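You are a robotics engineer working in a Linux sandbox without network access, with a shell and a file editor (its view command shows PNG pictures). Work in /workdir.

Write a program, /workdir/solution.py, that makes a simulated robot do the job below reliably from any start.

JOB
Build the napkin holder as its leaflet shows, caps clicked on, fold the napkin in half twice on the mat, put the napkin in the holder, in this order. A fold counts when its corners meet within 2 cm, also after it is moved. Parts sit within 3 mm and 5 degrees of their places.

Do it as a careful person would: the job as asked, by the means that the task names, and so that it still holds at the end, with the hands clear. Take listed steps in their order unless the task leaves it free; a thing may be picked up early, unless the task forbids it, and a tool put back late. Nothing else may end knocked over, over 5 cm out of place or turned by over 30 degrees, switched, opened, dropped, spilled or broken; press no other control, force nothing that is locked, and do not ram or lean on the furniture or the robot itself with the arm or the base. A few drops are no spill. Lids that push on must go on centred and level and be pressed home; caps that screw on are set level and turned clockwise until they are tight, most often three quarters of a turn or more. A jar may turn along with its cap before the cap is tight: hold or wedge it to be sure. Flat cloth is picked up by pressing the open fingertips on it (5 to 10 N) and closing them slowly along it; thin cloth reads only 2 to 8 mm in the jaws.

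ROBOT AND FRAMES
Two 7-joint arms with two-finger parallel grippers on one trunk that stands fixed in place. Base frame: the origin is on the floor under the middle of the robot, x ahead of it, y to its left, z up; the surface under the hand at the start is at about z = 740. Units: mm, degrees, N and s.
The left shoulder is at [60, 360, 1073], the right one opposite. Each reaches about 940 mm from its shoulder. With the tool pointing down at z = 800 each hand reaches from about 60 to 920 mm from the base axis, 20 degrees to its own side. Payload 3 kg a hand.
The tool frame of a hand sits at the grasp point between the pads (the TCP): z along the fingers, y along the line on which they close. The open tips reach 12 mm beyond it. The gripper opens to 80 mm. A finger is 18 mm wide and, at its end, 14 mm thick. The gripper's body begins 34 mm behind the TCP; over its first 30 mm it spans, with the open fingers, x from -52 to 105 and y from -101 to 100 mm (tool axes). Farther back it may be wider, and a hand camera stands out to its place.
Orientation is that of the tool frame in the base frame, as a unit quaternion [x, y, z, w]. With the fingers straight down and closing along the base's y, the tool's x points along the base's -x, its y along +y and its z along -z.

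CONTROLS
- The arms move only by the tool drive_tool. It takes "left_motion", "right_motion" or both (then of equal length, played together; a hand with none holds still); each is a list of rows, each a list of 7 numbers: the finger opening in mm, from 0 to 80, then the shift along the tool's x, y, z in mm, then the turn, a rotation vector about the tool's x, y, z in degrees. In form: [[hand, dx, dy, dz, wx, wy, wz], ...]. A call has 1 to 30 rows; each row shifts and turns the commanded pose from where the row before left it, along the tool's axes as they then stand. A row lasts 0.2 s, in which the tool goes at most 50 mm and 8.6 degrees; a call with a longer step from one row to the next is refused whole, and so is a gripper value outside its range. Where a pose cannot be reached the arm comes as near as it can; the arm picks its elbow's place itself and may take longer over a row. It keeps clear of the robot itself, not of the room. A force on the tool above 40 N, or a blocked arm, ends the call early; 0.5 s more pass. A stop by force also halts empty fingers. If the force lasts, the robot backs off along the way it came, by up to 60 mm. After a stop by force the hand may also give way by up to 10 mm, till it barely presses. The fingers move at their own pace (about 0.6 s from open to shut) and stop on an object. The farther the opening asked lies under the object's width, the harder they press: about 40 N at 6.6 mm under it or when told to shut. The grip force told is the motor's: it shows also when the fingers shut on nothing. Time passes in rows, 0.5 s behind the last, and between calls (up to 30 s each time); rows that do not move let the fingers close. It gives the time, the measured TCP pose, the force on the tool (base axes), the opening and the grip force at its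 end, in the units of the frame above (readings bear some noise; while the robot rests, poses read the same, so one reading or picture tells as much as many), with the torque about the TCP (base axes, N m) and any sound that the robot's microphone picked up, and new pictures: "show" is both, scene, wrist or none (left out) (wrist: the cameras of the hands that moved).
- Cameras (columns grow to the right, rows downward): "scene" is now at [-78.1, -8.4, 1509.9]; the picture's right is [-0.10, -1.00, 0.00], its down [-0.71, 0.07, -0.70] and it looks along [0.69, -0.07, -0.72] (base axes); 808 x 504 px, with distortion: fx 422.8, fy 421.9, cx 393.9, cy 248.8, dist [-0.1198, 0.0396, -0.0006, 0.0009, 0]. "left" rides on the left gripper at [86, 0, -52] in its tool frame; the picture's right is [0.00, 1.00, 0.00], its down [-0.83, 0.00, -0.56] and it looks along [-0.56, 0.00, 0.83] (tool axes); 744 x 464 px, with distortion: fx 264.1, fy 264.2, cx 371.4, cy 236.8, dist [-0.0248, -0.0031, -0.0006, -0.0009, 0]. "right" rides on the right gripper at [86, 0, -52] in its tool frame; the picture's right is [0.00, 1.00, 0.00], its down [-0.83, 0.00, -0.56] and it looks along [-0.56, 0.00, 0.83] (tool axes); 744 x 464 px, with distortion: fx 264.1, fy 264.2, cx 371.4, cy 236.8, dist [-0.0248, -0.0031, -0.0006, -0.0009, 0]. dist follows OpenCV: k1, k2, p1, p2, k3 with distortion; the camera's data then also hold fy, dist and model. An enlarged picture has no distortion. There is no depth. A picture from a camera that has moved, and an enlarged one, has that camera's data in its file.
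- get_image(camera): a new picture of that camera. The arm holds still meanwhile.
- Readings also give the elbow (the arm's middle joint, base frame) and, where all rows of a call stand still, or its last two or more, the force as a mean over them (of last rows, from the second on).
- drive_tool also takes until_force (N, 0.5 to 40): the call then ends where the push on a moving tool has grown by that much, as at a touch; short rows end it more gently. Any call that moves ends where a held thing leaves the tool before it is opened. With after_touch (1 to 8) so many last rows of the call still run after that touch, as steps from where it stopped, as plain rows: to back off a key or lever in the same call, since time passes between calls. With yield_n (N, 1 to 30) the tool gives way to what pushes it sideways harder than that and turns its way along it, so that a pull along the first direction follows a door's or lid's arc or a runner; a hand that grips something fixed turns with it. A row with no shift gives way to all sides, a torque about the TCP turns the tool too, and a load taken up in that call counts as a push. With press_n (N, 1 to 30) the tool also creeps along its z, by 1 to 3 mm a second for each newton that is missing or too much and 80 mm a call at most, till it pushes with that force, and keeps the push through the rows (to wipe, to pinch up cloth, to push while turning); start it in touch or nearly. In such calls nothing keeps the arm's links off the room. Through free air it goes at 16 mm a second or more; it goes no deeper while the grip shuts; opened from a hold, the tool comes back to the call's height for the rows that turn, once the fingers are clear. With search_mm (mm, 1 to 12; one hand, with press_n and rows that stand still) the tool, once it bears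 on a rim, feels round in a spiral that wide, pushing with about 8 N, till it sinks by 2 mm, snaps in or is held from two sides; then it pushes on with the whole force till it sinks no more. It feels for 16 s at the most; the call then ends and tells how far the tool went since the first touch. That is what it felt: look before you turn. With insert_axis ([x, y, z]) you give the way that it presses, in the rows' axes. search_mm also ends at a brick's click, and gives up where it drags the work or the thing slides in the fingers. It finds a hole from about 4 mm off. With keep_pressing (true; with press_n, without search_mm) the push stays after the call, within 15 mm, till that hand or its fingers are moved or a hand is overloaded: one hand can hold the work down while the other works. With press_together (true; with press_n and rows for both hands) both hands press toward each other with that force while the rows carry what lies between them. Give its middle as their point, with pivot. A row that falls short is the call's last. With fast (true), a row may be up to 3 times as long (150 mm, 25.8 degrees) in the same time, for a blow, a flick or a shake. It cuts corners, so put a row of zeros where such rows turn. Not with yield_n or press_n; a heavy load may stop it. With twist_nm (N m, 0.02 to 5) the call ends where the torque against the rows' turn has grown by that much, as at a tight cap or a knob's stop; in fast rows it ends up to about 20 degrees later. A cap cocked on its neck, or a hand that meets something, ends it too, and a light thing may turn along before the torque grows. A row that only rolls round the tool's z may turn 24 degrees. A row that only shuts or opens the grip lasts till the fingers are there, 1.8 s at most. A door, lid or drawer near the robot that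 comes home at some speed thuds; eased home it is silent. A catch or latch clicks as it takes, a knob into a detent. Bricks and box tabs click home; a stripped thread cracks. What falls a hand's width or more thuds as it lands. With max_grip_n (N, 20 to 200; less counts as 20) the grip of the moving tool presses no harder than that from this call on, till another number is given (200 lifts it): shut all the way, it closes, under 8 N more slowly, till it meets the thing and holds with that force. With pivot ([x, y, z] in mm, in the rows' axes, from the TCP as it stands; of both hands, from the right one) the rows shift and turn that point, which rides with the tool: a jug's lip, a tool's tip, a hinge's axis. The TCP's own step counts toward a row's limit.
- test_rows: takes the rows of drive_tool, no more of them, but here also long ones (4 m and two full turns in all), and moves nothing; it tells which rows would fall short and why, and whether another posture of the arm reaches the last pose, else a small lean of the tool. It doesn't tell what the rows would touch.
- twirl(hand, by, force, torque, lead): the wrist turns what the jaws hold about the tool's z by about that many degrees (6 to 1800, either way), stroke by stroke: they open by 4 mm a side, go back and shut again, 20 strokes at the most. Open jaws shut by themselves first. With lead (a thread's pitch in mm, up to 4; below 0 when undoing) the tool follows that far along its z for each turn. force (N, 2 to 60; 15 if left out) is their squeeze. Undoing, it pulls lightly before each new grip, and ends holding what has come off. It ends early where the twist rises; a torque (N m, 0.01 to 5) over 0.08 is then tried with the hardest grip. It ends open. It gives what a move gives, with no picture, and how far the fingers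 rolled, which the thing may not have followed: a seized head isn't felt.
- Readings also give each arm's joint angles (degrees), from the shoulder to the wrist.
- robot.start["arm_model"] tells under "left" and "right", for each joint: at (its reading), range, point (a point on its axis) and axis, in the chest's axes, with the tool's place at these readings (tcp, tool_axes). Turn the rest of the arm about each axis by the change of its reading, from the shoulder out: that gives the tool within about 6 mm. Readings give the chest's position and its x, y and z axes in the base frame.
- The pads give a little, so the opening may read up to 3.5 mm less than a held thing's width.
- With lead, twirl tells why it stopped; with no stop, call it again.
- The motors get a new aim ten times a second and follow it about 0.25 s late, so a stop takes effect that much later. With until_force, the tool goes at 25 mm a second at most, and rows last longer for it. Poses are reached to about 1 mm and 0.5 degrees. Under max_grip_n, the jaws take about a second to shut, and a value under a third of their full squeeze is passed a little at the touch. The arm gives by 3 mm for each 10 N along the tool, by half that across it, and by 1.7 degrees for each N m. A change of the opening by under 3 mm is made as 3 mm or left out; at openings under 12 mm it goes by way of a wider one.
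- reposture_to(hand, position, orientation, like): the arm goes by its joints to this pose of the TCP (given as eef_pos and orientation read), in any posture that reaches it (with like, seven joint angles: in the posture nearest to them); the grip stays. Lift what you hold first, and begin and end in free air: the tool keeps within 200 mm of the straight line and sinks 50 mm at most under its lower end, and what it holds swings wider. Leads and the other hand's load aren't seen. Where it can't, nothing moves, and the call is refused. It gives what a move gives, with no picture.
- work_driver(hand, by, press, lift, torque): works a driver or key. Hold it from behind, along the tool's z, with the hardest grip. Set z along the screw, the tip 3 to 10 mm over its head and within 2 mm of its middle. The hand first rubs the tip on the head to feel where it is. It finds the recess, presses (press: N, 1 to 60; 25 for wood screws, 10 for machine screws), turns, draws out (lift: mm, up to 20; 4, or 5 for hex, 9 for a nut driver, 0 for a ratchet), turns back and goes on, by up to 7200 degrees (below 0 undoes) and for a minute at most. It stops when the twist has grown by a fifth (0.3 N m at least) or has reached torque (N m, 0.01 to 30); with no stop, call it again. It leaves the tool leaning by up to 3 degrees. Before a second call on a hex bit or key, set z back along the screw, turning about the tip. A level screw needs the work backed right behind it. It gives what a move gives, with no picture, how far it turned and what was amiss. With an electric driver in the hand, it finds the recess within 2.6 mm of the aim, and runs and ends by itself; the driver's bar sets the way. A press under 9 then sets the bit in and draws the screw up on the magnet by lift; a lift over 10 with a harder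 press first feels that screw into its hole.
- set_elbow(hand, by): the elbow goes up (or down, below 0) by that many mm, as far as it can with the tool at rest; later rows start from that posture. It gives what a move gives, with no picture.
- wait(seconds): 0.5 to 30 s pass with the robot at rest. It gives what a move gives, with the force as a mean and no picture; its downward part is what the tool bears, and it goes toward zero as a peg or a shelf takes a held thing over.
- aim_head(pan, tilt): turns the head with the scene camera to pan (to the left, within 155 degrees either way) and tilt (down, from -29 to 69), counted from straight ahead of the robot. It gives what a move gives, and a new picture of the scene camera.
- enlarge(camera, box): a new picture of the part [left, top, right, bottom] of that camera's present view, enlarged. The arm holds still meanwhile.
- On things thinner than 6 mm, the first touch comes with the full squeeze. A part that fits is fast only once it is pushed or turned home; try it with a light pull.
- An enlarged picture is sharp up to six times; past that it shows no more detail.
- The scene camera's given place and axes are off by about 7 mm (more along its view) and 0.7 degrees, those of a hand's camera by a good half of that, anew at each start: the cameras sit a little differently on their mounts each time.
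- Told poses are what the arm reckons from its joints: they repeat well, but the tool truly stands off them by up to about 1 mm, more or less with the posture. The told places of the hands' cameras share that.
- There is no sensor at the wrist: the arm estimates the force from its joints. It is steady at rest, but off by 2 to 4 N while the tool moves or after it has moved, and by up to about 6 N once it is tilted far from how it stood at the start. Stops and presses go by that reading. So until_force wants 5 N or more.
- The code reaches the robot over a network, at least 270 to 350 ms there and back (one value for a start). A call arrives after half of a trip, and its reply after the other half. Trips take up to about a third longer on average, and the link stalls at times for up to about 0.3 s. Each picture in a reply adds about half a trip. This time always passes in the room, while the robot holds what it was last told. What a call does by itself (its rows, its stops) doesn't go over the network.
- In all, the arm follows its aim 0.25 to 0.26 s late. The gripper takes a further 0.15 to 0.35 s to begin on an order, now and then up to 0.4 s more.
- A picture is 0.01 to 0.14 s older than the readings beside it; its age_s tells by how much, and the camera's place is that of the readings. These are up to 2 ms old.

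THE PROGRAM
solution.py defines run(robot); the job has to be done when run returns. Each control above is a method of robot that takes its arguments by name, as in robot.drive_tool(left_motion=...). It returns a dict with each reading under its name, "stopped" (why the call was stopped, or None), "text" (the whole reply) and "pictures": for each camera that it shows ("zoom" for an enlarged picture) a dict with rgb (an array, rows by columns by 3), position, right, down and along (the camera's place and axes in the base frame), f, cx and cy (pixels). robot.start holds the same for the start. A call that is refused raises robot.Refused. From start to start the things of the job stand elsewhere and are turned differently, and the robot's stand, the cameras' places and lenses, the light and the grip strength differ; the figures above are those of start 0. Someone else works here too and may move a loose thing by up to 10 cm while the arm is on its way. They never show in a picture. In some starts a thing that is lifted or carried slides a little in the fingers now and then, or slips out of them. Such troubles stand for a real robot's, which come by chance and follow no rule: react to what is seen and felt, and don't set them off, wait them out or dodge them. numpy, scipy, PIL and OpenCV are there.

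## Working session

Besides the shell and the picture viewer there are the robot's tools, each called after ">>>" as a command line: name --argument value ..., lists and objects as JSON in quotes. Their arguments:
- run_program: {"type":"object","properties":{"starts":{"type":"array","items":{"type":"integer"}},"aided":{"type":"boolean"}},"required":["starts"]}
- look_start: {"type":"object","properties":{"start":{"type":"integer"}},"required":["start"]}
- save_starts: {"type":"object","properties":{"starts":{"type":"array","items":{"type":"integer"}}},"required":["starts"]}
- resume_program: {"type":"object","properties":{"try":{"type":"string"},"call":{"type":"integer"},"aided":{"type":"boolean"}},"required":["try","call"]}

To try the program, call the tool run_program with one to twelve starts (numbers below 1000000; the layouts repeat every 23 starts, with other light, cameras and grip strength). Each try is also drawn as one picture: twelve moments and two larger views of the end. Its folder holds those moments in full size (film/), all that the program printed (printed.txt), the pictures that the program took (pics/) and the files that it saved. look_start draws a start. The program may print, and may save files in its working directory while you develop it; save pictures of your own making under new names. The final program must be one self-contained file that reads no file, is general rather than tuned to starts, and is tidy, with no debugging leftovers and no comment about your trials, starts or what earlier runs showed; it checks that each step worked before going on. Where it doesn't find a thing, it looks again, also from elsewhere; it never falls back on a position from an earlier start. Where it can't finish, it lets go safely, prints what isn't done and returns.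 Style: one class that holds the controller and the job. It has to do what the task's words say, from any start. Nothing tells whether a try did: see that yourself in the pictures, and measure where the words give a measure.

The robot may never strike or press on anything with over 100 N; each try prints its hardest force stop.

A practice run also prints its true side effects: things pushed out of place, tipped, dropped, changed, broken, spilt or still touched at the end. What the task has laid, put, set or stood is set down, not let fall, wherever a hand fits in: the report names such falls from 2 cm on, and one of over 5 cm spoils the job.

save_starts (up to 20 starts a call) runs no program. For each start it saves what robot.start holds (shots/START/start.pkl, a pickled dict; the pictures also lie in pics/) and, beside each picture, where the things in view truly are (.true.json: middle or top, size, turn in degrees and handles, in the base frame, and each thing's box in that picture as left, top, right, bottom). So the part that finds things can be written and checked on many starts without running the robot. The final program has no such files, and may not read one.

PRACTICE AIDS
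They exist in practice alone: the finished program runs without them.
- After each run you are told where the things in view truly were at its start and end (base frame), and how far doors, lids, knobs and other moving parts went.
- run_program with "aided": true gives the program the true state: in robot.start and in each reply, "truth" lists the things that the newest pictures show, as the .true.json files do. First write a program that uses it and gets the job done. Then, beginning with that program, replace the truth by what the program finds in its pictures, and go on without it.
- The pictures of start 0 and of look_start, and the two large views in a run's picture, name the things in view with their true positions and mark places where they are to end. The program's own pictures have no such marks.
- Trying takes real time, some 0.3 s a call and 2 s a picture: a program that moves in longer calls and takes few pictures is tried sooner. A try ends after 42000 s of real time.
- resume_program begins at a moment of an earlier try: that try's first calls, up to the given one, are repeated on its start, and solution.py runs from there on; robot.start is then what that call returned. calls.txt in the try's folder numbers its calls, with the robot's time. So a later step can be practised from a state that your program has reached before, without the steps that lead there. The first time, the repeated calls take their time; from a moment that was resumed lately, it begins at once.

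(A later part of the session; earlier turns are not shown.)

```bash
cd /workdir && cat src/34_napkin.py src/39_run.py
```

```text
    # ------------------------------------------------------------ the napkin

    def see_napkin(self):
        """Measures the napkin's corners from above, and the first time also the mat."""
        for attempt in range(2):
            if self.napkin is None or attempt:
                spotted = (find_napkin(masked(view, grown(self.built_boxes(), 15)), (600, 200), (340, 480)) for view in self.overviews())
                self.napkin = next((found[0] for found in spotted if found), self.napkin)
            if self.napkin is None:
                break
            middle = self.napkin.mean(0)
            for view in self.views('left', middle - (40, 0, 0), heights=(1070,)):
                view = masked(view, grown(self.built_boxes(), 3))
                self.mat = find_mat(view) if self.mat is None else self.mat
                found = find_napkin(view, middle[:2], 330)
                if found and self.mat is not None:
                    self.napkin = found[0]
                    return found[1]
        raise Trouble("the napkin isn't found")

    def sheets(self):
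        """For each way to face the napkin: a frame in its middle with y along a mid line, and its half sizes."""
        for k in range(4):
            a, b, c, d = np.roll(self.napkin, k, 0)
            along, across = (b + c - a - d) / 2, (c + d - a - b) / 2
            yield frame(self.napkin.mean(0), spin(bearing(across) - 90)), norm(along) / 2, norm(across) / 2

    def insets(self, sheet):
        """How far inside the sheet's sides each hand takes it."""
        return {hand: OPEN_INSETS[self.folds] if SIDE[hand] * sheet[:3, 1] @ self.open_side > 0.7 else INSET for hand in HANDS}

    def grip_on(self, sheet, width):
        """The frame between the hands on the sheet's y axis, and half their distance."""
        left, right = (width - inset for inset in self.insets(sheet).values())
        return sheet @ frame((0, (left - right) / 2, 0)), (left + right) / 2

    def room_for_cloth(self, outline):
        """How far an outline on the table keeps from the holder and from the table's rim."""
        points = (outline + (np.roll(outline, -1, 0) - outline) * np.linspace(0, 1, 7)[:-1, None, None]).reshape(-1, 3)
        holder = np.abs(apply(inverse(self.holder), points)[:, :2]).max(1).min() - BASE_HALF
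        return min(holder, outline[:, 0].min() - TABLE_FRONT, self.mat[1, 3] + MAT_HALF + 100 - outline[:, 1].max())

    def plan_press(self, hand, spots, motions, obstacles):
        """The cost and pose for a hand to press on one of these spots, the first being best, and follow the motions."""
        options = []
        for (rank, spot), lean, yaw in itertools.product(enumerate(spots), (0, 10, 20, 28), range(-180, 180, 30)):
            pose = tool(at(spot, TABLE + 14 + 0.4 * lean), yaw, lean, bearing(spot - shoulder(hand)))
            effort = max(strain(hand, motion @ pose) for motion in (motions[0], motions[-1]))
            options.append((rank + lean / 5 + effort / 5 + abs(twist(hand, motions[len(motions) // 2] @ pose)) / 100, pose))
        return cheapest(options, lambda pose: max(crowding(motion @ pose, 20, obstacles) + strain(hand, motion @ pose) / 50
                                                  for motion in motions), enough=4)

    def plan_pinch(self):
        """Where to pinch the next crease, and how to slide the napkin first if the hands can't get at it.
        Returns the crease's frame, half the distance of the hands, and the hands' ways for sliding or None."""
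        obstacles, options = self.obstacles(), []
        room = min(self.room_for_cloth(self.napkin), 12) - 2
        for sheet, length, width in self.sheets():
            for angle in range(-100, 101, 10):
                yaw = wrap(yaw_of(sheet) + angle)
                if width > 1.5 * length or abs(yaw) > 45:
                    continue
                for dx, dy in itertools.product(range(-300, 61, 20), range(-120, 121, 20)):
                    distance = pair_distance(frame(sheet[:3, 3] + (dx, dy, 0), spin(yaw)), width - INSET)
                    effort = 3 + abs(angle) / 15 + np.hypot(dx, dy) / 60 + (max(0, distance - 735) / 15) ** 2
                    if distance < 765:
                        options.append(((yaw / 25) ** 2 + effort * any((angle, dx, dy)),
                                        dict(sheet=sheet, length=length, width=width, angle=angle, shift=vec(dx, dy, 0))))

        def extra_cost(option):
            sheet, length, width = option['sheet'], option['length'], option['width']
            motions = slide(sheet[:3, 3], option['shift'], option['angle'])
            grip, half = self.grip_on(sheet, width)
            cost = pair_cost(hand_pair(motions[-1] @ grip, half, 13), 50, obstacles)
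            if cost == np.inf or not (option['angle'] or option['shift'].any()):
                return cost
            if any(self.room_for_cloth(apply(motion, self.napkin)) < room for motion in motions):
                return np.inf
            option['ways'] = {}
            for hand in HANDS:
                if self.folds:
                    end = np.sign(sheet[1, 0]) * SIDE[hand]
                    spots = [(end * (length - inset), 0, 0) for inset in (30, 55)]
                else:
                    spots = [(25 - length, SIDE[hand] * (width - inset), 0) for inset in (25, 55, 85)]
                effort, pose = self.plan_press(hand, apply(sheet, spots), motions, obstacles)
                if pose is None:
                    return np.inf
                cost, option['ways'][hand] = cost + effort, [motion @ pose for motion in motions]
            return cost

        _, option = cheapest(options, extra_cost, enough=6)
        if option is None:
            corner, middle = min(self.napkin, key=lambda corner: corner[0]), self.napkin.mean(0)
            motions = slide(middle, vec(min(380 - corner[0], -20), np.clip(self.mat[1, 3] + 30 - middle[1], -80, 80), 0), 0)
            _, pose = self.plan_press('left', [corner + 40 * unit(middle - corner)], motions, obstacles)
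            if pose is None or corner[0] < 340:
                raise Trouble("the hands can't get at the napkin")
            return None, None, {'left': [motion @ pose for motion in motions]}
        return *self.grip_on(option['sheet'], option['width']), option.get('ways')

    def hover_over_napkin(self, poses, opening):
        """Brings the hands over these poses. Returns whether the napkin still lies where it was measured."""
        self.grip = dict.fromkeys(HANDS, float(opening))
        self.travel({hand: raised(pose, HOVER + 15) for hand, pose in poses.items()})
        others = {hand: moved_boxes(self.pose(other), hand_boxes(opening)) for hand, other in zip(HANDS, HANDS[::-1])}
        return all(napkin_lies_at(masked(self.look(hand), grown(self.built_boxes() + others[hand], 5)), self.napkin) for hand in poses)

    def drag(self, ways):
        """Slides the napkin with the fingertips pressed on it."""
        if not self.hover_over_napkin({hand: way[0] for hand, way in ways.items()}, 20):
            return
        self.move({hand: [shifted(way[0], (0, 0, 25)), shifted(way[0], (0, 0, 3))] for hand, way in ways.items()}, step=20)
        self.hold_still(ways, 5, press_n=4)
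        self.drive({hand: [raised(pose, self.pose(hand)[2, 3]) for pose in way[1:]] for hand, way in ways.items()}, step=20, press_n=4)
        motion = ways['left'][-1] @ inverse(ways['left'][0])
        self.napkin = apply(motion, self.napkin)
        self.crease, self.open_side = motion[:3, :3] @ self.crease, motion[:3, :3] @ self.open_side
        self.rise(HANDS, 860)

    def plan_stow(self, half, aside):
        """Where to release the napkin in the holder, and to which side of the hands it is to lie.
        The napkin's middle is `aside` to the left of theirs."""
        obstacles, options = self.obstacles(), []
        obstacles = obstacles[obstacles[:, 2] > TABLE + FLOOR + 10]
        square = frame(self.holder[:3, 3], spin(wrap(yaw_of(self.holder), 90)))
        for way, lift in itertools.product((1, -1), range(0, 25, 4)):
            release = square @ frame((-way * 56, -aside, FLOOR + lift))
            options.append(((lift / 4) ** 2 + (max(0, pair_distance(release, half) - 740) / 15) ** 2, (release, way)))
        _, option = cheapest(options, lambda option: path_cost(*option, half, HOLDER_PATH, obstacles))
        if option is None:
            raise Trouble("the hands can't reach into the holder")
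        return option

    def plan_lay(self, half, last):
        """Where on the mat to release the folded napkin, and to which side of the hands it is to lie."""
        obstacles, options = self.obstacles(), []
        for way, yaw in itertools.product((1, -1), range(-50, 51, 10)):
            later = (yaw / 30) ** 2 if last else ((abs(yaw) - 25) / 20) ** 2
            for x, y in itertools.product(range(-130, 131, 10), repeat=2):
                release = frame(apply(self.mat, (x, y, 0)), spin(yaw)) @ frame((-way * sum(SPAN) / 2, 0, 0))
                overhang = np.abs(apply(inverse(self.mat), cloth_outline(release, way, half))[:, :2]).max() - MAT_HALF
                distance = pair_distance(release, half, -way * 15)
                if overhang < 25 and (distance < 762 or not last):
                    cost = (max(0, overhang + 8) / 6) ** 2 + (max(0, distance - 740) / 15) ** 2 + distance / 200
                    cost += (max(0, pair_distance(release, half, way * MAT_PATH[0][0]) - 760) / 40) ** 2
                    options.append((later + cost, (release, way)))

        def extra_cost(option):
            room = self.room_for_cloth(cloth_outline(*option, half, MAT_PATH[0][0]))
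            if room < 12:
                return np.inf
            retaking = pair_cost(hand_pair(option[0], half, 20, 0, -option[1] * 18), 50, obstacles) if last else 0
            return max(path_cost(*option, half, MAT_PATH, obstacles), retaking) + (max(0, 35 - room) / 10) ** 2

        _, option = cheapest(options, extra_cost, enough=30)
        if option is None:
            raise Trouble('there is no room on the mat')
        return option

    def move_pair(self, stations, half, **options):
        """Takes both hands through stations of (frame on the table, ahead, height)."""
        pairs = [hand_pair(grip, half, height, ahead) for grip, ahead, height in stations]
        self.move({hand: [pair[hand] for pair in pairs] for hand in HANDS}, **options)

    def fit_to_edges(self, grip, half):
        """Corrects the hands' places by a close look at the napkin's edge under each."""
        self.move_pair([(grip, 0, 46)], half, step=20)
        places = []
        for hand, inset in self.insets(grip).items():
            view = self.look(hand)
            edge = edge_under_tool(view, self.napkin.mean(0))
            if edge is None or abs(edge - inset) > 15:
                raise Trouble("the napkin's edge isn't where it was")
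            places.append(apply(inverse(grip), view['tool'][:3, 3])[1] + SIDE[hand] * (edge - inset))
        return grip @ frame((0, sum(places) / 2, 0)), (places[0] - places[1]) / 2

    def gather(self, opening):
        """Moves the jaws slowly to this opening while the fingertips press on the cloth."""
        for _ in range(3):
            ramps = {hand: np.linspace(self.grip[hand], opening, 1 + max(1, round(abs(self.grip[hand] - opening) / 4.2))) for hand in HANDS}
            count = max(map(len, ramps.values()))
            rows = {hand + '_motion': [[float(w)] + [0] * 6 for w in np.pad(ramp, (2, count + 1 - len(ramp)), 'edge')] for hand, ramp in ramps.items()}
            stopped = self.call('drive_tool', **rows, press_n=7, keep_pressing=True)['stopped']
            self.grip = {hand: float(np.clip(self.width(hand), opening, 80) if stopped else opening) for hand in HANDS}
            if not stopped:
                return
        raise Trouble("the jaws don't gather the cloth")

    def pinch_up(self, grip, half):
        """Raises a ridge along the napkin's mid line with both hands, and takes it."""
        self.move_pair([(grip, 0, 20)], half, step=20, tolerance=2.5)
        self.move_pair([(grip, 0, 16)], half, step=5, tolerance=2.5)
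        self.hold_still(HANDS, 4, press_n=7, keep_pressing=True)
        self.gather(26)
        hand, inset = min(self.insets(grip).items(), key=lambda pair: pair[1])
        if self.folds and room_under_arch(self.look(hand), inset) < 8:
            self.gather(50)
            raise Trouble("the napkin's lower layer doesn't rise")
        self.gather(2 * self.folds)

    def take_crease(self):
        """Takes the last crease, which curls up from the mat, between the tilted jaws of both hands."""
        sheet, length, width = max((s for s in self.sheets() if s[0][0, 0] > 0), key=lambda s: abs(s[0][:3, 0] @ self.crease))
        way = -np.sign(sheet[:3, 0] @ self.crease)
        grip, half = self.grip_on(sheet @ frame((-way * (length - 12), 0, 0)), width)
        if not self.hover_over_napkin(hand_pair(grip, half, 0), 50):
            raise Trouble("the napkin isn't where it was")
        grip, half = self.fit_to_edges(grip, half)
        wide, shut = (hand_pair(grip, half, height, 0, -way * 18) for height in (25, 18))
        self.move({hand: [shifted(wide[hand], (0, 0, 20)), wide[hand]] for hand in HANDS}, step=12, tolerance=2)
        self.drive({hand: [shut[hand]] for hand in HANDS}, step=0.65, opening=2 * self.folds - 2)
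        self.hold_still(HANDS, 3)
        return grip, half

    def lay_cloth(self, grip, half, release, way, path):
        """Lifts the held napkin till it hangs free, carries it over, lays it down along the path and lets go."""
        stations = [(release, way * ahead, height) for ahead, height in path]
        height = 205 if path is MAT_PATH else 255
        self.move_pair([(grip, 0, 110), (grip, 0, height)], half, step=15, tolerance=6)
        start = release @ frame((stations[0][1], 0, 0))
        motions = slide(grip[:3, 3], at(start[:3, 3] - grip[:3, 3], 0), wrap(yaw_of(start) - yaw_of(grip)))
        self.move_pair([(motion @ grip, 0, height) for motion in motions[1:]] + stations[:1], half, step=18)
        self.hold_still(HANDS, 3)
        self.move_pair(stations[1:], half, step=12)
        self.set_grip(HANDS, 46)
        self.rise(HANDS, 870)
        self.open_side = release[:3, :3] @ grip[:3, :3].T @ self.open_side
        self.napkin, self.crease = cloth_outline(release, way, half), -way * release[:3, 0]

    def fold(self):
        for _ in range(6):
            self.see_napkin()
            grip, half, ways = self.plan_pinch()
            if ways:
                self.drag(ways)
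            elif self.hover_over_napkin(hand_pair(grip, half, 0), 50):
                break
        else:
            raise Trouble("the napkin can't be brought within reach")
        release, way = self.plan_lay(half, last=self.folds == 1)
        grip, half = self.fit_to_edges(grip, half)
        self.pinch_up(grip, half)
        self.lay_cloth(grip, half, release, way, MAT_PATH)
        if not self.folds:
            self.open_side = -self.crease
        self.folds += 1

    def stow(self):
        """Takes the folded napkin by its last crease and lays it into the holder."""
        self.measure_holder('right')
        self.see_napkin()
        grip, half = self.take_crease()
        release, way = self.plan_stow(half, apply(inverse(grip), self.napkin.mean(0))[1])
        self.lay_cloth(grip, half, release, way, HOLDER_PATH)
        self.stowed = True

    def fold_and_stow(self):
        self.persist(self.fold, lambda: self.folds == 2, 6)
        self.persist(self.stow, lambda: self.stowed, 3)

    def run(self):
        try:
            self.survey()
            self.build()
        except (Trouble, self.robot.Refused) as trouble:
            print('Not finished:', trouble)
        self.park(*HANDS)


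def run(robot):
    NapkinJob(robot).run()
```

```bash
cd /workdir && cat src/32_build.py src/27_find.py
```

```text
    # ------------------------------------------------------------ building the holder

    def plan_panel(self, colour, sides):
        """The hand, panel, grasp and seat that leave the most room."""
        options = []
        for panel in (pose for name, pose in self.loose_panels if name == colour):
            obstacles = self.obstacles(but=panel)
            for hand, lean in itertools.product(HANDS, (0, 12, -12)):
                grasp = tool((-19, 0, 32), 0, lean)

                def cost(pose):
                    effort = strain(hand, pose @ grasp)
                    return effort + crowding(pose @ grasp, 16, obstacles) / 10 if effort < np.inf else effort
                ends = [frame((0, 0, 0), spin(yaw)) for yaw in (0, 180)]
                source = min((panel @ end for end in ends), key=cost)
                side, seat = min(((side, slot_frame(side) @ end) for side in sides for end in ends),
                                 key=lambda pair: cost(self.holder @ pair[1]))
                total = cost(source) + cost(self.holder @ seat) + abs(lean) / 2
                options.append((total, hand, source, grasp, side, seat))
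        total, *best = min(options, key=lambda option: option[0])
        if total == np.inf:
            raise Trouble(f'no {colour} panel can be brought to its slot')
        return best

    def slot_in(self, hand, held, locate_held, seat):
        """Rolls the panel so that one bottom edge leads, slides that edge into both slots, rights the panel and
        lowers it. The loose holder gives way to the panel and so lines up with it."""
        inward = np.sign(apply(inverse(self.holder @ seat), shoulder(hand))[1])
        edge = frame((0, inward * PANEL_THICK / 2, 0))

        def entering(along, aside, depth, roll):
            lead = frame((along, inward * aside, POST_TOP - FLOOR - depth), turn((-inward * roll, 0, 0)))
            return seat @ lead @ inverse(edge)

        above = entering(0, 0.8, -9, 15)
        held, holder = self.line_up(hand, held, panel_box, locate_held, above)
        self.settle(hand, holder @ above @ inverse(held), 0.7)
        stages = [(0, 0.8, -2, 15), (0, 0.8, 2.2, 15), (3, 0.8, 2.6, 15), (3, 0.8, 2.6, 15), (-3, 0.8, 3, 15), (-3, 0.8, 3, 15),
                  (-1.5, 3, 3.6, 15), (-1.5, 5, 4.2, 15), (-1.5, 5, 4.5, 10), (-1.5, 4.5, 7, 4), (-1.5, 4.5, 12, 0)]
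        self.move({hand: [holder @ entering(*stage) @ inverse(held) for stage in stages]}, step=1.5, tolerance=10)
        home = (holder @ seat @ inverse(held))[2, 3]
        self.drive({hand: [raised(self.pose(hand), home - 1.5)]}, step=4, until_force=10)
        if self.pose(hand)[2, 3] > home + 2:
            raise Misfit("the panel doesn't go into its slots")

    def regrip_panel(self, hand, grasp, seat):
        """Stands the held panel on the holder's floor, which levels it, and takes it anew."""
        yaw = yaw_of(self.holder @ seat)
        yaw = min((yaw - 25, yaw + 25), key=lambda y: strain(hand, frame(at(self.holder[:3, 3], TABLE), spin(y)) @ grasp))
        panel = self.set_down(hand, inverse(grasp), yaw, 11)
        self.loosen(hand, 14)
        self.move({hand: [panel @ grasp]}, step=3)
        view = self.look(hand)
        panel, support = track(dict(view, covered=view['body']), panel_outline(whole=True), panel, (10, 2, 0.5, 1))
        if support > 0.8:
            self.move({hand: [levelled(panel, TABLE + FLOOR) @ grasp]}, step=3, tolerance=1.5)
        held = inverse(self.pose(hand)) @ levelled(panel, TABLE + FLOOR)
        self.take(hand, (3, 8))
        return held

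    def fit_panel(self, colour, sides):
        def locate(view, pose):
            pose, support = track(view, panel_outline(), pose, (6, 4, 0.5, 1.5))
            if support < 0.8 or panel_colour(view, pose) != colour:
                raise Trouble(f"the {colour} panel isn't where it was")
            return levelled(pose, TABLE + RACK_FLOOR)

        def locate_held(view, pose):
            pose, support = track(dict(view, covered=view['body']), panel_outline(whole=True), pose, (1.2, 0.8, 1, 0.4), tilt=0.4)
            if support < 0.8:
                raise Misfit(f'the {colour} panel has shifted in the fingers')
            return pose

        self.find_panel(colour)
        hand, source, grasp, side, seat = self.plan_panel(colour, sides)
        held = self.pick(hand, source, locate, grasp, 18, (3, 8))
        for _ in range(5):
            try:
                self.slot_in(hand, held, locate_held, seat)
                break
            except Misfit:
                held = self.regrip_panel(hand, grasp, seat)
        else:
            self.set_down(hand, held, yaw_of(self.holder @ seat) + 25, 8)
            self.let_go(hand, 20)
            raise Trouble(f"the {colour} panel doesn't go into its slots")
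        self.let_go(hand, 20)
        self.seated.add(side)

    def plan_cap(self):
        """The hand, cap, grasp and seat to go on with, chosen so that the other caps find a place too."""
        corners = sorted(set(range(4)) - self.capped)
        styles = list(itertools.product(HANDS, (0, 12, -12, 22, -22)))

        def best_way(hand, lean, place, obstacles):
            grasp = tool((0, 0, 14.3 + abs(lean) / 9), 0, lean)
            poses = [frame(place, spin(yaw)) for yaw in range(-180, 180, 15)]
            efforts = sorted((strain(hand, pose @ grasp) + abs(twist(hand, pose @ grasp) - 45) / 200, k) for k, pose in enumerate(poses))
            best = (np.inf, poses[0], grasp)
            for effort, k in efforts:
                if effort < best[0]:
                    best = min(best, (effort + crowding(poses[k] @ grasp, 34, obstacles), poses[k], grasp), key=lambda way: way[0])
            return best

        picks, places = {}, {}
        for index, cap in enumerate(self.loose_caps):
            obstacles = self.obstacles(but=cap)
            picks.update({(index, style): best_way(*style, cap[:3, 3], obstacles) for style in styles})
        leaflet = self.obstacles()
        leaflet = leaflet[leaflet[:, 2] > TABLE + PEG_TOP + 1]
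        for corner, style in itertools.product(corners, styles):
            places[corner, style] = best_way(*style, (self.holder @ cap_frame(corner))[:3, 3], leaflet)

        def pairing(index, corner):
            cost, style = min((picks[index, s][0] + places[corner, s][0] + abs(s[1]) / 4, s) for s in styles)
            return min(cost, 1000), index, corner, style
        count = min(len(corners), len(self.loose_caps))
        plans = [[pairing(*pair) for pair in zip(indices, order)] for indices in itertools.combinations(range(len(self.loose_caps)), count)
                 for order in itertools.permutations(corners, count)]
        cost, index, corner, style = min(min(plans, key=lambda steps: sum(step[0] for step in steps)), default=(1000,) * 4)
        if cost >= 1000:
            raise Trouble('no cap can be brought to a post')
        _, source, grasp = picks[index, style]
        return style[0], source, grasp, corner, inverse(self.holder) @ places[corner, style][1]

    def fit_cap(self):
        def locate(view, pose):
            caps = self.caps_in(view, pose[:2, 3], 30)
            if not caps:
                raise Trouble("the cap isn't where it was")
            return frame(min((cap[:3, 3] for cap in caps), key=lambda place: norm(place - pose[:3, 3])), pose[:3, :3])

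        def locate_held(view, pose):
            return pose

        self.see_caps()
        hand, source, grasp, corner, seat = self.plan_cap()
        held = self.pick(hand, source, locate, grasp, 34, (17, 24))
        held[1, 3] = 0
        try:
            clicked = self.set_on_peg(hand, held, locate_held, seat)
        except Misfit:
            self.set_down(hand, held, yaw_of(self.holder @ seat), 6)
            self.let_go(hand, 34)
            raise
        self.let_go(hand, 34)
        self.capped.add(corner)
        if not clicked:
            self.click_on(hand, corner)

    def set_on_peg(self, hand, held, locate_held, seat):
        """Lowers the held cap over the peg with a light push. Returns whether it clicked already."""
        for offset in (0, 1.5, -1.5, 0, 3, -3):
            above = seat @ frame((offset, 0, 13))
            held, holder = self.line_up(hand, held, cap_box, locate_held, above)
            self.settle(hand, holder @ above @ inverse(held), 0.7)
            home = (holder @ seat @ inverse(held))[2, 3]
            reply = self.drive({hand: [raised(self.pose(hand), home - 1.5)]}, step=1.5, until_force=7)
            if self.pose(hand)[2, 3] < home + 3.5:
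                return 'snap' in str(reply.get('heard'))
            self.rise([hand], 850)
        raise Misfit("the cap doesn't go over its peg")

    def click_on(self, hand, corner):
        """Presses on the cap's top with the shut fingertips till it clicks."""
        for force in (28, 33):
            top = apply(self.holder @ cap_frame(corner), (0, 0, CAP_HIGH))
            touching = leaning(hand, top, yaw_and_lean(self.pose(hand))[0]) @ frame((0, 0, -12))
            self.grip[hand] = 0.0
            self.travel({hand: shifted(touching, (0, 0, 30))})
            if self.track_holder(self.look(hand)) is None or norm(apply(self.holder @ cap_frame(corner), (0, 0, CAP_HIGH)) - top) > 4:
                self.measure_holder(hand)
                continue
            push = unit(touching[:3, 2] + (0, 0, -1))
            self.move({hand: [shifted(touching, (0, 0, 8))]}, step=8)
            reply = self.drive({hand: [touching, shifted(touching, push * (0.3 * force + 3))]}, step=1.2, until_force=force)
            self.rise([hand], 850)
            if 'snap' in str(reply.get('heard')):
                return
        raise Trouble("the cap doesn't click on")

    def persist(self, step, done, tries):
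        """Repeats a step till it is done."""
        while not done():
            try:
                step()
            except Trouble as trouble:
                print(f'{trouble}')
                tries -= 1
                if not tries:
                    raise
                self.rise(HANDS, TRAVEL)

    def build(self):
        for colour, sides in (('blue', {1, 3}), ('white', {0, 2})):
            self.persist(lambda: self.fit_panel(colour, sides - self.seated), lambda: sides <= self.seated, 3)
        self.persist(self.fit_cap, lambda: len(self.capped) == 4, 3)


# ---------------------------------------------------------------- finding things

def bar_kernel(length, width, yaw, step, offset=(0, 0), radius=None):
    """A filter that averages over a turned rectangle of a plan."""
    cells = np.arange(-round((radius or length * 0.75) / step), round((radius or length * 0.75) / step) + 1) * step
    local = np.stack(np.broadcast_arrays(cells[:, None], cells[None]), -1) @ spin(yaw)[:2, :2] - offset
    weight = np.clip((vec(length, width) / 2 - np.abs(local)) / step + 0.5, 0, 1).prod(-1)
    return np.float32(weight / weight.sum())


def smooth(image, kernel):
    return cv2.filter2D(np.float32(image), -1, kernel, borderType=cv2.BORDER_CONSTANT)


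def find_square(places, within, around, side, yaws, least):
    """The pose of the square on a plan that gathers most of one score within it and of another around it."""
    step, best = norm(places[1, 0] - places[0, 0]), (least, None)
    for yaw in yaws:
        inner, outer = (bar_kernel(size, size, yaw, step, radius=0.85 * side) for size in (side, side + 40))
        ring = np.maximum(outer - inner * outer.max() / inner.max(), 0)
        score = smooth(within, inner) + smooth(around, ring / ring.sum())
        index = np.unravel_index(score.argmax(), score.shape)
        best = max(best, (score[index], frame(at(places[index], TABLE), spin(yaw))), key=lambda pair: pair[0])
    return best[1]


def find_holder(view):
    """The wooden square of the holder's base, roughly, or None."""
    places, tint, seen = plan(view, TABLE + FLOOR, (600, -100), (330, 620), 5)
    wood, ground = has_colour(tint, 'wood') & seen, has_colour(tint, 'table', 'mat') & seen
    return find_square(places, wood * 1.0 - ground, ground * 0.5 - wood, 2 * BASE_HALF, range(-45, 45, 3), 0.35)


def find_mat(view):
    """The mat, which the napkin may cover in part, or None."""
    places, tint, seen = plan(view, TABLE, (700, 200), (380, 560), 4)
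    mat, table = has_colour(tint, 'mat') & seen, has_colour(tint, 'table') & seen
    return find_square(places, mat * 2.0 - table, table * 0.5 - mat, 2 * MAT_HALF, range(-6, 7, 2), 0.4)


def napkin_plan(view, middle, half):
    """The places of a plan of the view, which of them the napkin covers, and which of them are seen."""
    places, tint, seen = plan(view, TABLE + 2, middle, half, 1.5)
    labels, count = ndimage.label(ndimage.binary_opening(has_colour(tint, 'white', 'check', 'blue') & seen, iterations=3))
    checks = np.bincount(labels[has_colour(tint, 'check')], minlength=count + 2)[1:]
    return places, ndimage.binary_fill_holes(labels == 1 + checks.argmax()) & (checks.max() > 200), seen


def sides_of(corners):
    return zip(corners, np.roll(corners, -1, 0))


def find_napkin(view, middle, half):
    """The four corners of the napkin's outline, counterclockwise, and the share of its rim that lies on
    straight sides between them. None if the view doesn't show all four sides."""
    places, cloth, seen = napkin_plan(view, middle, half)
    rim = places[cloth & ~ndimage.binary_erosion(cloth) & ndimage.binary_erosion(seen, iterations=6)]
    if len(rim) < 100:
        return None
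    corners = np.c_[cv2.boxPoints(cv2.minAreaRect(np.float32(rim[:, :2]))), np.full(4, TABLE)]
    for tolerance in (25, 12, 6, 4):
        lines, straight = [], np.zeros(len(rim), bool)
        for a, b in sides_of(corners):
            along, aside, _ = apply(inverse(frame(a, spin(bearing(b - a)))), rim).T
            straight |= np.abs(aside) < tolerance
            near = rim[(np.abs(aside) < tolerance) & (along > tolerance) & (along < norm(b - a) - tolerance)]
            if len(near) < 15:
                return None
            dx, dy, x, y = cv2.fitLine(np.float32(near[:, :2]), cv2.DIST_L1, 0, 0.01, 0.01).ravel()
            lines.append(np.cross((x, y, 1), (dx, dy, 0)))
        meetings = np.cross(np.roll(lines, 1, 0), lines)
        corners[:, :2] = meetings[:, :2] / meetings[:, 2:]
    return corners, straight.mean()


def napkin_lies_at(view, corners):
    """Whether each side of the napkin that this view shows is where these corners put it."""
    places, cloth, seen = napkin_plan(view, corners.mean(0)[:2], 260)
    depths = np.array([(places - a) @ heading(bearing(b - a) + 90) for a, b in sides_of(corners)])
    depth = depths.min(0)
    band = seen & (np.abs(depth) > 7) & (np.abs(depth) < 19) & (norm(places[..., :2] - view['tool'][:2, 3]) < 200)
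    sides = [band & (depths.argmin(0) == side) for side in range(4)]
    return all(np.mean(cloth[side] == (depth[side] > 0)) > 0.72 for side in sides if side.sum() > 500)


def cloth_under_tool(view, outward, aside):
    """Whether the napkin shows at each place of a grid on the table, counted from under the TCP toward the camera."""
    under = frame(at(view['tool'][:3, 3], TABLE + 1.5), spin(yaw_of(view['tool'])))
    places = apply(under, np.stack(np.broadcast_arrays(outward[:, None], aside[None], 0), -1))
    return has_colour(sample(view['tint'], project(view, places)), 'white', 'check', 'blue')


def edge_under_tool(view, middle):
    """How far the napkin with this middle reaches from under a hovering tool toward its camera, or None."""
    outward, aside = np.arange(45, -22, -0.5), (middle - view['tool'][:3, 3]) @ heading(yaw_of(view['tool']) + 90)
    cloth = cloth_under_tool(view, outward, np.arange(-24, 25, 3) + np.clip(aside / 2, -36, 36))
    agreement = np.cumsum(1 - 2 * cloth, axis=0) + cloth.sum(0)
    clear = (agreement.max(0) > 0.85 * len(outward)) & cloth[-4] & ~cloth[4]
    return np.median(outward[agreement.argmax(0)][clear]) - 0.25 if clear.mean() > 0.5 else None


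def room_under_arch(view, edge):
    """How much of the table shows between the jaws under a raised edge of the napkin, in square mm."""
    return (~cloth_under_tool(view, np.arange(edge - 14, edge - 3, 0.5), np.arange(-10, 10, 0.5))).sum() / 4


def grain_runs_along_x(view, holder):
    cells = np.arange(-80.0, 81, 2)
    floor = apply(holder, np.stack(np.broadcast_arrays(cells[:, None], cells[None], FLOOR), -1))
    shade = cv2.GaussianBlur(sample(view['tint'], project(view, floor))[..., 2], (0, 0), 1.5)
    return np.abs(np.diff(shade.mean(0))).mean() > np.abs(np.diff(shade.mean(1))).mean()


def find_panels(view, colour, middle, half):
    """Rough poses of the panels of one colour that stand in the rack: long, thin, bright strips."""
    step = 1.5
    places, tint, seen = plan(view, TABLE + RACK_FLOOR + PANEL_HIGH, middle, half, step)
    light = np.exp(tint[..., 2] - np.median(tint[..., 2][seen])) if seen.any() else seen * 0.0
    image = np.float32(np.where(has_colour(tint, colour), light, 0.4 * np.minimum(light, 1.2)) * seen)
    size = max(image.shape)
    best, best_yaw = np.zeros(image.shape, np.float32), np.zeros(image.shape)
    for yaw in np.arange(-90, 90, 1.5):
        to_turned = cv2.getRotationMatrix2D((image.shape[1] / 2, image.shape[0] / 2), -yaw, 1)
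        to_turned[:, 2] += (size - vec(*image.shape[::-1])) / 2
        turned = cv2.blur(cv2.warpAffine(image, to_turned, (size, size)), (3, 1))
        ridge = np.clip(turned - np.maximum(np.roll(turned, 5, 1), np.roll(turned, -5, 1)), -0.2, 0.5)
        quarter = cv2.blur(ridge, (1, 33))
        score = cv2.blur(ridge, (1, 137)) / 2 + np.min([np.roll(quarter, k, 0) for k in (-50, -17, 17, 50)], 0) / 2
        score = cv2.warpAffine(score, to_turned, image.shape[::-1], flags=cv2.INTER_LINEAR | cv2.WARP_INVERSE_MAP)
        best_yaw[score > best] = yaw
        best = np.maximum(best, score)
    found = []
    for index in peaks(best, 0.16, 4):
        pose = frame(at(places[index], TABLE + RACK_FLOOR), spin(best_yaw[index]))
        if all(np.any(np.abs(apply(inverse(other), pose[:3, 3])[:2]) > (150, 22)) for other in found):
            found.append(pose)
    return found


def find_caps(view, middle, half):
    """Rough places of round white things of a cap's size on the table."""
    step = 1.5
    places, tint, seen = plan(view, TABLE + CAP_HIGH / 2, middle, half, step)
    white = has_colour(tint, 'white', 'check') & seen
    cells = np.arange(-16, 17) * step
    radius = np.hypot(cells[:, None], cells[None])
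    core, ring = np.float32(radius < 9), np.float32((radius > 16) & (radius < 22))
    score = smooth(white, core / core.sum()) - smooth(white | ~seen, ring / ring.sum())
    score = cv2.GaussianBlur(score, (0, 0), 1.5)
    return [frame(at(places[index], TABLE)) for index in peaks(score, 0.4, 18 / step)]


def find_leaflet(view, beyond):
    """The foot of what stands behind the work, as a frame with x pointing away from the robot, or None."""
    step = 2
    places, tint, seen = plan(view, TABLE, (beyond[0] + 170, beyond[1]), (170, 200), step)
    standing = ndimage.minimum_filter1d(~has_colour(tint, 'table', 'mat') & seen, 25, axis=0, origin=-12)
    first = standing.argmax(0)
    columns = np.flatnonzero(standing.any(0) & has_colour(tint[first - 4, np.arange(len(first))], 'table') & (first > 4))
    feet = places[first[columns], columns]
    if len(feet) < 30:
        return None
    feet = feet[np.abs(feet[:, 0] - np.median(feet[:, 0])) < 6]
    if len(feet) < 20:
        return None
    slope = np.clip(np.polyfit(feet[:, 1], feet[:, 0], 1)[0], -0.05, 0.05)
    return frame(feet.mean(0), spin(-np.degrees(slope)))


def panel_colour(view, pose):
    """Whether the top of the panel at this pose is blue or white; None if neither."""
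    strip = apply(pose, [[(x, 0, PANEL_HIGH) for x in np.linspace(-95, 95, 40)]])
    pixels = project(view, strip)
    seen = inside(view, pixels, 2) & (sample(view['covered'], pixels) < 0.5)
    tint = sample(view['tint'], pixels)[seen]
    return next((name for name in ('blue', 'white') if len(tint) > 8 and has_colour(tint, name).mean() > 0.6), None)


def stands_out_white(view, pose):
    """How much whiter it is within a cap's outline than just around it."""
    rim = project(view, apply(pose, cap_outline(apply(inverse(pose), view['camera'][:3, 3]))[0]))
    rings = rim.mean(0) + (rim - rim.mean(0)) * vec(0.3, 0.7, 1.3, 1.5)[:, None, None]
    white = has_colour(sample(view['tint'], rings), 'white', 'check')
    return white[:2].mean() - white[2:].mean() if inside(view, rim).all() else 0.0
```

```bash
cd /workdir && cat dev/spy.py dev/m3.py dev.sh mk.sh tools/summ.sh; ls runs | tail -8; ls runs/148*
```

```text
# ---- development spy
import sys as _sys, pickle as _pickle, traceback as _tb, time as _time
np.set_printoptions(precision=2, suppress=True, linewidth=220)
_LOG = []; _JOB = []; _TXT = open('spy.txt', 'w')
def note(*a): print('#%d' % len(_LOG), *a, file=_TXT, flush=True)
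class Spy:
    def __init__(s, r): s._r = r; s.start = r.start; s.Refused = r.Refused; s.truth = r.start.get('truth')
    def __getattr__(s, name):
        def f(**k):
            r = getattr(s._r, name)(**k)
            st = [fr.name for fr in _tb.extract_stack()[:-1] if fr.name not in ('call', '<genexpr>', '<lambda>', 'run', '<module>', 'persist')]
            d = {a: b for a, b in r.items() if a != 'pictures'}
            d['cams'] = {c: {a: b for a, b in p.items() if a != 'rgb'} for c, p in (r.get('pictures') or {}).items()}
            d['state'] = _pickle.dumps({a: b for a, b in vars(_JOB[0]).items() if a not in ('robot', 'reading', 'dev') and not callable(b)})
            _LOG.append((name, k, d, st[-4:]))
            if r.get('truth'): s.truth = r['truth']
            hs = [h for h in HANDS if h + '_motion' in k or k.get('camera') == h]
            o = ' '.join('%s=%s' % (a, b) for a, b in k.items() if 'motion' not in a and a != 'insert_axis')
            note('>'.join([x for x in st if x not in ('drive', 'move', 'look', 'hold_still')][-2:]), o, *['%s %s w%.1f F%s' % (h[0], r[h + '_eef_pos'], r[h + '_width'], np.round(r[h + '_contact_force']).astype(int).tolist()) for h in hs if h + '_eef_pos' in r], *(['STOP', r['stopped']] if r.get('stopped') else []), *(['HEARD', r['heard']] if r.get('heard') else []))
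            return r
        return f
_track = track
def track(view, outline, pose, spans, tilt=0.0):
    P, sup = _track(view, outline, pose, spans, tilt)
    caller = _sys._getframe(1).f_code.co_name
    if caller not in ('caps_in', 'see_panels'):
        e = inverse(pose) @ P; note('   track', caller, 'sup %.2f' % sup, 'step', np.r_[e[:3, 3], rotvec_of(e[:3, :3])])
    return P, sup
_Trouble_init = Trouble.__init__
def _ti(self, *a): Exception.__init__(self, *a); note('   TROUBLE', *a)
Trouble.__init__ = _ti
def run(robot):
    job = NapkinJob(Spy(robot)); _pickle.dump({a: b for a, b in robot.start.items() if a != 'pictures'}, open('start.pkl', 'wb'))
    _JOB.append(job)
    try:
        (main if 'main' in globals() else NapkinJob.run)(job)
    except Exception:
        print(_tb.format_exc()[-900:])
    _pickle.dump(_LOG, open('log.pkl', 'wb'))
    print('calls', len(_LOG), 'time %.0f' % job.reading['time'])
def restore(job, run, call):
    L = _pickle.load(open('/workdir/runs/%s/log.pkl' % run, 'rb')); vars(job).update(_pickle.loads(L[call - 1][2]['state']))
def things(job, name): return [t for t in job.robot.truth if t['name'] == name and 'centre' in t]
def watch2(job):
    import os
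    job.dev = []; keep = {}
    def spread_now():
        job.call('get_image', camera='left'); t = things(job, 'napkin')
        if not t: return 'unseen'
        C = np.array(t[0]['own_corners'], float); D = sorted(norm(a - b) for a, b in itertools.combinations(C, 2))
        return 'e%d/%d top%d' % ((D[0], D[1], t[0]['top_z'] - TABLE) if job.folds + job.ending < 2 else (D[-2], D[-1], t[0]['top_z'] - TABLE))
    def wrap_(name, after):
        f = getattr(job, name)
        def g(*a, **k):
            n = len(_LOG); r = f(*a, **k); job.dev.append(after(n, a, r)); return r
        setattr(job, name, g)
    job.ending = 1; W = lambda: 'w%.1f/%.1f' % (job.width('left'), job.width('right'))
    wrap_('drag', lambda n, a, r: 'drag'); wrap_('pinch_up', lambda n, a, r: 'pinch@%d %s' % (n, W())); wrap_('take_crease', lambda n, a, r: 'take@%d %s' % (n, W()))
    wrap_('lay_cloth', lambda n, a, r: 'LAID[%d,y%d] %s' % (a[3], yaw_of(a[2]), spread_now()))
    wrap_('see_napkin', lambda n, a, r: 'see(%.2f %s)' % (r, 'x'.join('%d' % norm(b - c) for c, b in sides_of(job.napkin))) if job.dev and job.dev[-1][:4] == 'LAID' else '')
    arch = room_under_arch
    def arch2(*a): r = arch(*a); job.dev.append('arch%d' % r); return r
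    globals()['room_under_arch'] = arch2
    def ti(self, *a): Exception.__init__(self, *a); note('   TROUBLE', *a); job.dev.append('!%s#%d' % (a[0][:40], len(_LOG)))
    Trouble.__init__ = ti
    obstacles = job.obstacles
    def obs(but=None):
        k = job.seated, job.capped; job.seated = job.capped = {0, 1, 2, 3}
        r = obstacles(but); job.seated, job.capped = k; return r
    job.obstacles = obs
def main(job):
    watch2(job)
    try:
        for hand in HANDS: job.measure_holder(hand)
        job.fold_and_stow(); job.see_napkin()
    finally: open('summary.txt', 'w').write(' '.join(x for x in job.dev if x))
#!/bin/bash
cd /workdir; cat src/*.py dev/spy.py "$@" > solution.py; python -m py_compile solution.py
#!/bin/bash
cat "$@" > /workdir/solution.py
#!/bin/bash
for f in /workdir/runs/$1_*/summary.txt; do echo "$(basename $(dirname $f) | sed 's/.*start//'): $(cat $f)"; done
144_start69
145_start69
146_start69
147_start83
148_start69
148_start70
148_start71
148_start74
runs/148_start69:
calls.txt
film
film.png
log.pkl
pics
printed.txt
solution.py
spy.txt
start.pkl
summary.txt

runs/148_start70:
calls.txt
film
film.png
log.pkl
pics
printed.txt
solution.py
spy.txt
start.pkl
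summary.txt

runs/148_start71:
calls.txt
film
film.png
log.pkl
pics
printed.txt
solution.py
spy.txt
start.pkl
summary.txt

runs/148_start74:
calls.txt
film
film.png
log.pkl
pics
printed.txt
solution.py
spy.txt
start.pkl
summary.txt
```

```bash
cd /workdir && tools/summ.sh 148; sed -n '/^#82 /,/^#98 /p' runs/148_start69/spy.txt | cut -c1-230; echo; sed -n '/^#36 /,/^#46 /p' runs/148_start71/spy.txt | cut -c1-300
```

```text
69: drag pinch@32 w2.2/2.2 LAID[1,y-10] e3/6 top7 see(1.00 168x336x167x329) drag arch50 pinch@63 w4.2/4.5 LAID[1,y0] e16/18 top18 see(0.98 168x170x164x168) take@83 w4.5/4.2 !a hand fell short of its goal#96 !a move was stopped: stopped in row 4 (le#97 !the napkin isn't found#122
70: drag pinch@32 w2.3/2.2 LAID[1,y-10] e2/6 top3 see(1.00 168x335x168x330) drag arch45 pinch@64 w4.1/3.8 LAID[1,y-10] e15/19 top18 see(1.00 168x170x164x165) take@83 w4.0/4.0 !a hand fell short of its goal#97 !a move was stopped: stopped in row 4 (ri#98 !the napkin isn't found#124
71: pinch@20 w2.1/2.1 LAID[-1,y-20] e6/8 top13 see(0.88 175x326x167x336) !a move was stopped: stopped in row 1 (le#42 !a move was stopped: stopped in row 2 (le#43
74: pinch@21 w2.3/2.3 LAID[1,y-10] e33/36 top9 see(0.98 168x336x163x326) drag arch57 pinch@54 w4.0/2.6 LAID[1,y-29] e56/66 top38 see(0.72 203x203x167x83) !the napkin's edge isn't where it was#79 !the napkin's edge isn't where it was#93 !the napkin's edge isn't where it was#106
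#82 views>travel  l [498.6, 31.0, 1069.8] w46.5 F[0, 0, -1]
#83 see_napkin>views camera=left
#84 hover_over_napkin>travel  l [532.0, 108.4, 850.4] w50.4 F[1, -1, 0] r [530.4, -41.0, 851.1] w50.4 F[-1, 0, 0]
#85 take_crease>hover_over_napkin camera=left
#86 take_crease>hover_over_napkin camera=right
#87 fit_to_edges>move_pair  l [533.2, 107.5, 785.8] w50.4 F[1, 1, -1] r [530.8, -43.0, 786.4] w50.4 F[2, 0, -1]
#88 take_crease>fit_to_edges camera=left
#89 take_crease>fit_to_edges camera=right
#90 g>take_crease  l [532.3, 109.2, 764.7] w50.4 F[1, -2, -2] r [529.8, -39.4, 764.8] w50.4 F[0, 0, 0]
#91 g>take_crease  l [532.3, 108.0, 757.9] w4.5 F[0, -2, -1] r [531.5, -39.4, 757.8] w4.2 F[0, 0, 0]
#92 g>take_crease  l [532.3, 107.9, 758.0] w4.5 F[0, -2, -1] r [531.5, -39.5, 757.8] w4.2 F[0, 0, 0]
#93 lay_cloth>move_pair  l [533.3, 108.0, 995.5] w4.5 F[0, 0, -1] r [529.9, -39.0, 995.8] w3.9 F[1, 0, 0]
#94 lay_cloth>move_pair  l [663.1, -83.9, 994.1] w4.5 F[0, -4, -2] r [667.6, -236.5, 994.0] w3.9 F[0, 4, -2]
#95 lay_cloth>move_pair  l [669.6, -93.9, 986.9] w4.5 F[0, -3, -2] r [675.3, -247.2, 985.7] w3.9 F[0, 4, -1]
#96 lay_cloth>move_pair  l [669.5, -96.4, 986.6] w4.2 F[3, -9, -2] r [682.2, -256.3, 976.9] w4.2 F[-1, 8, -1]
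#96    TROUBLE a hand fell short of its goal
#97 park>travel  l [640.3, -20.3, 996.1] w1.7 F[0, -1, -2] STOP stopped in row 4 (left hand): the held thing left the tool; the commanded pose is now the measured one
#97    TROUBLE a move was stopped: stopped in row 4 (left hand): the held thing left the tool; the commanded pose is now the measured one
#98 park>travel  l [382.0, 600.2, 1079.7] w1.7 F[1, 0, 0]

#36 hover_over_napkin>travel  l [695.8, 304.8, 850.2] w19.8 F[-1, 0, 0] r [609.1, 72.0, 848.0] w20.0 F[0, 1, 0]
#37 drag>hover_over_napkin camera=left
#38 drag>hover_over_napkin camera=right
#39 g>drag  l [696.2, 303.7, 757.3] w19.8 F[0, -1, 0] r [610.1, 73.4, 757.2] w20.0 F[-1, 1, 0]
#40 g>drag press_n=4 l [696.1, 303.6, 754.4] w19.8 F[-2, -1, 3] r [610.6, 73.3, 754.2] w20.0 F[-2, 1, 4]
#41 g>drag press_n=4 l [765.6, 187.0, 755.2] w19.8 F[0, -1, 0] r [522.0, 131.3, 753.9] w19.8 F[1, -2, 12]
#42 drag>rise  l [763.0, 180.0, 754.6] w19.8 F[1, -1, 2] r [517.7, 140.2, 754.3] w20.0 F[0, 1, -1] STOP stopped in row 1 (left hand): the arm was blocked (forearm on the other arm); the commanded pose is now the measured one
#42    TROUBLE a move was stopped: stopped in row 1 (left hand): the arm was blocked (forearm on the other arm); the commanded pose is now the measured one
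#43 fold_and_stow>rise  l [762.9, 179.6, 756.7] w19.8 F[0, -1, 1] r [517.8, 138.9, 755.8] w20.0 F[0, 1, -1] STOP stopped in row 2 (left hand): the arm was blocked (forearm on the other arm); the commanded pose is now the measured one
#43    TROUBLE a move was stopped: stopped in row 2 (left hand): the arm was blocked (forearm on the other arm); the commanded pose is now the measured one
```

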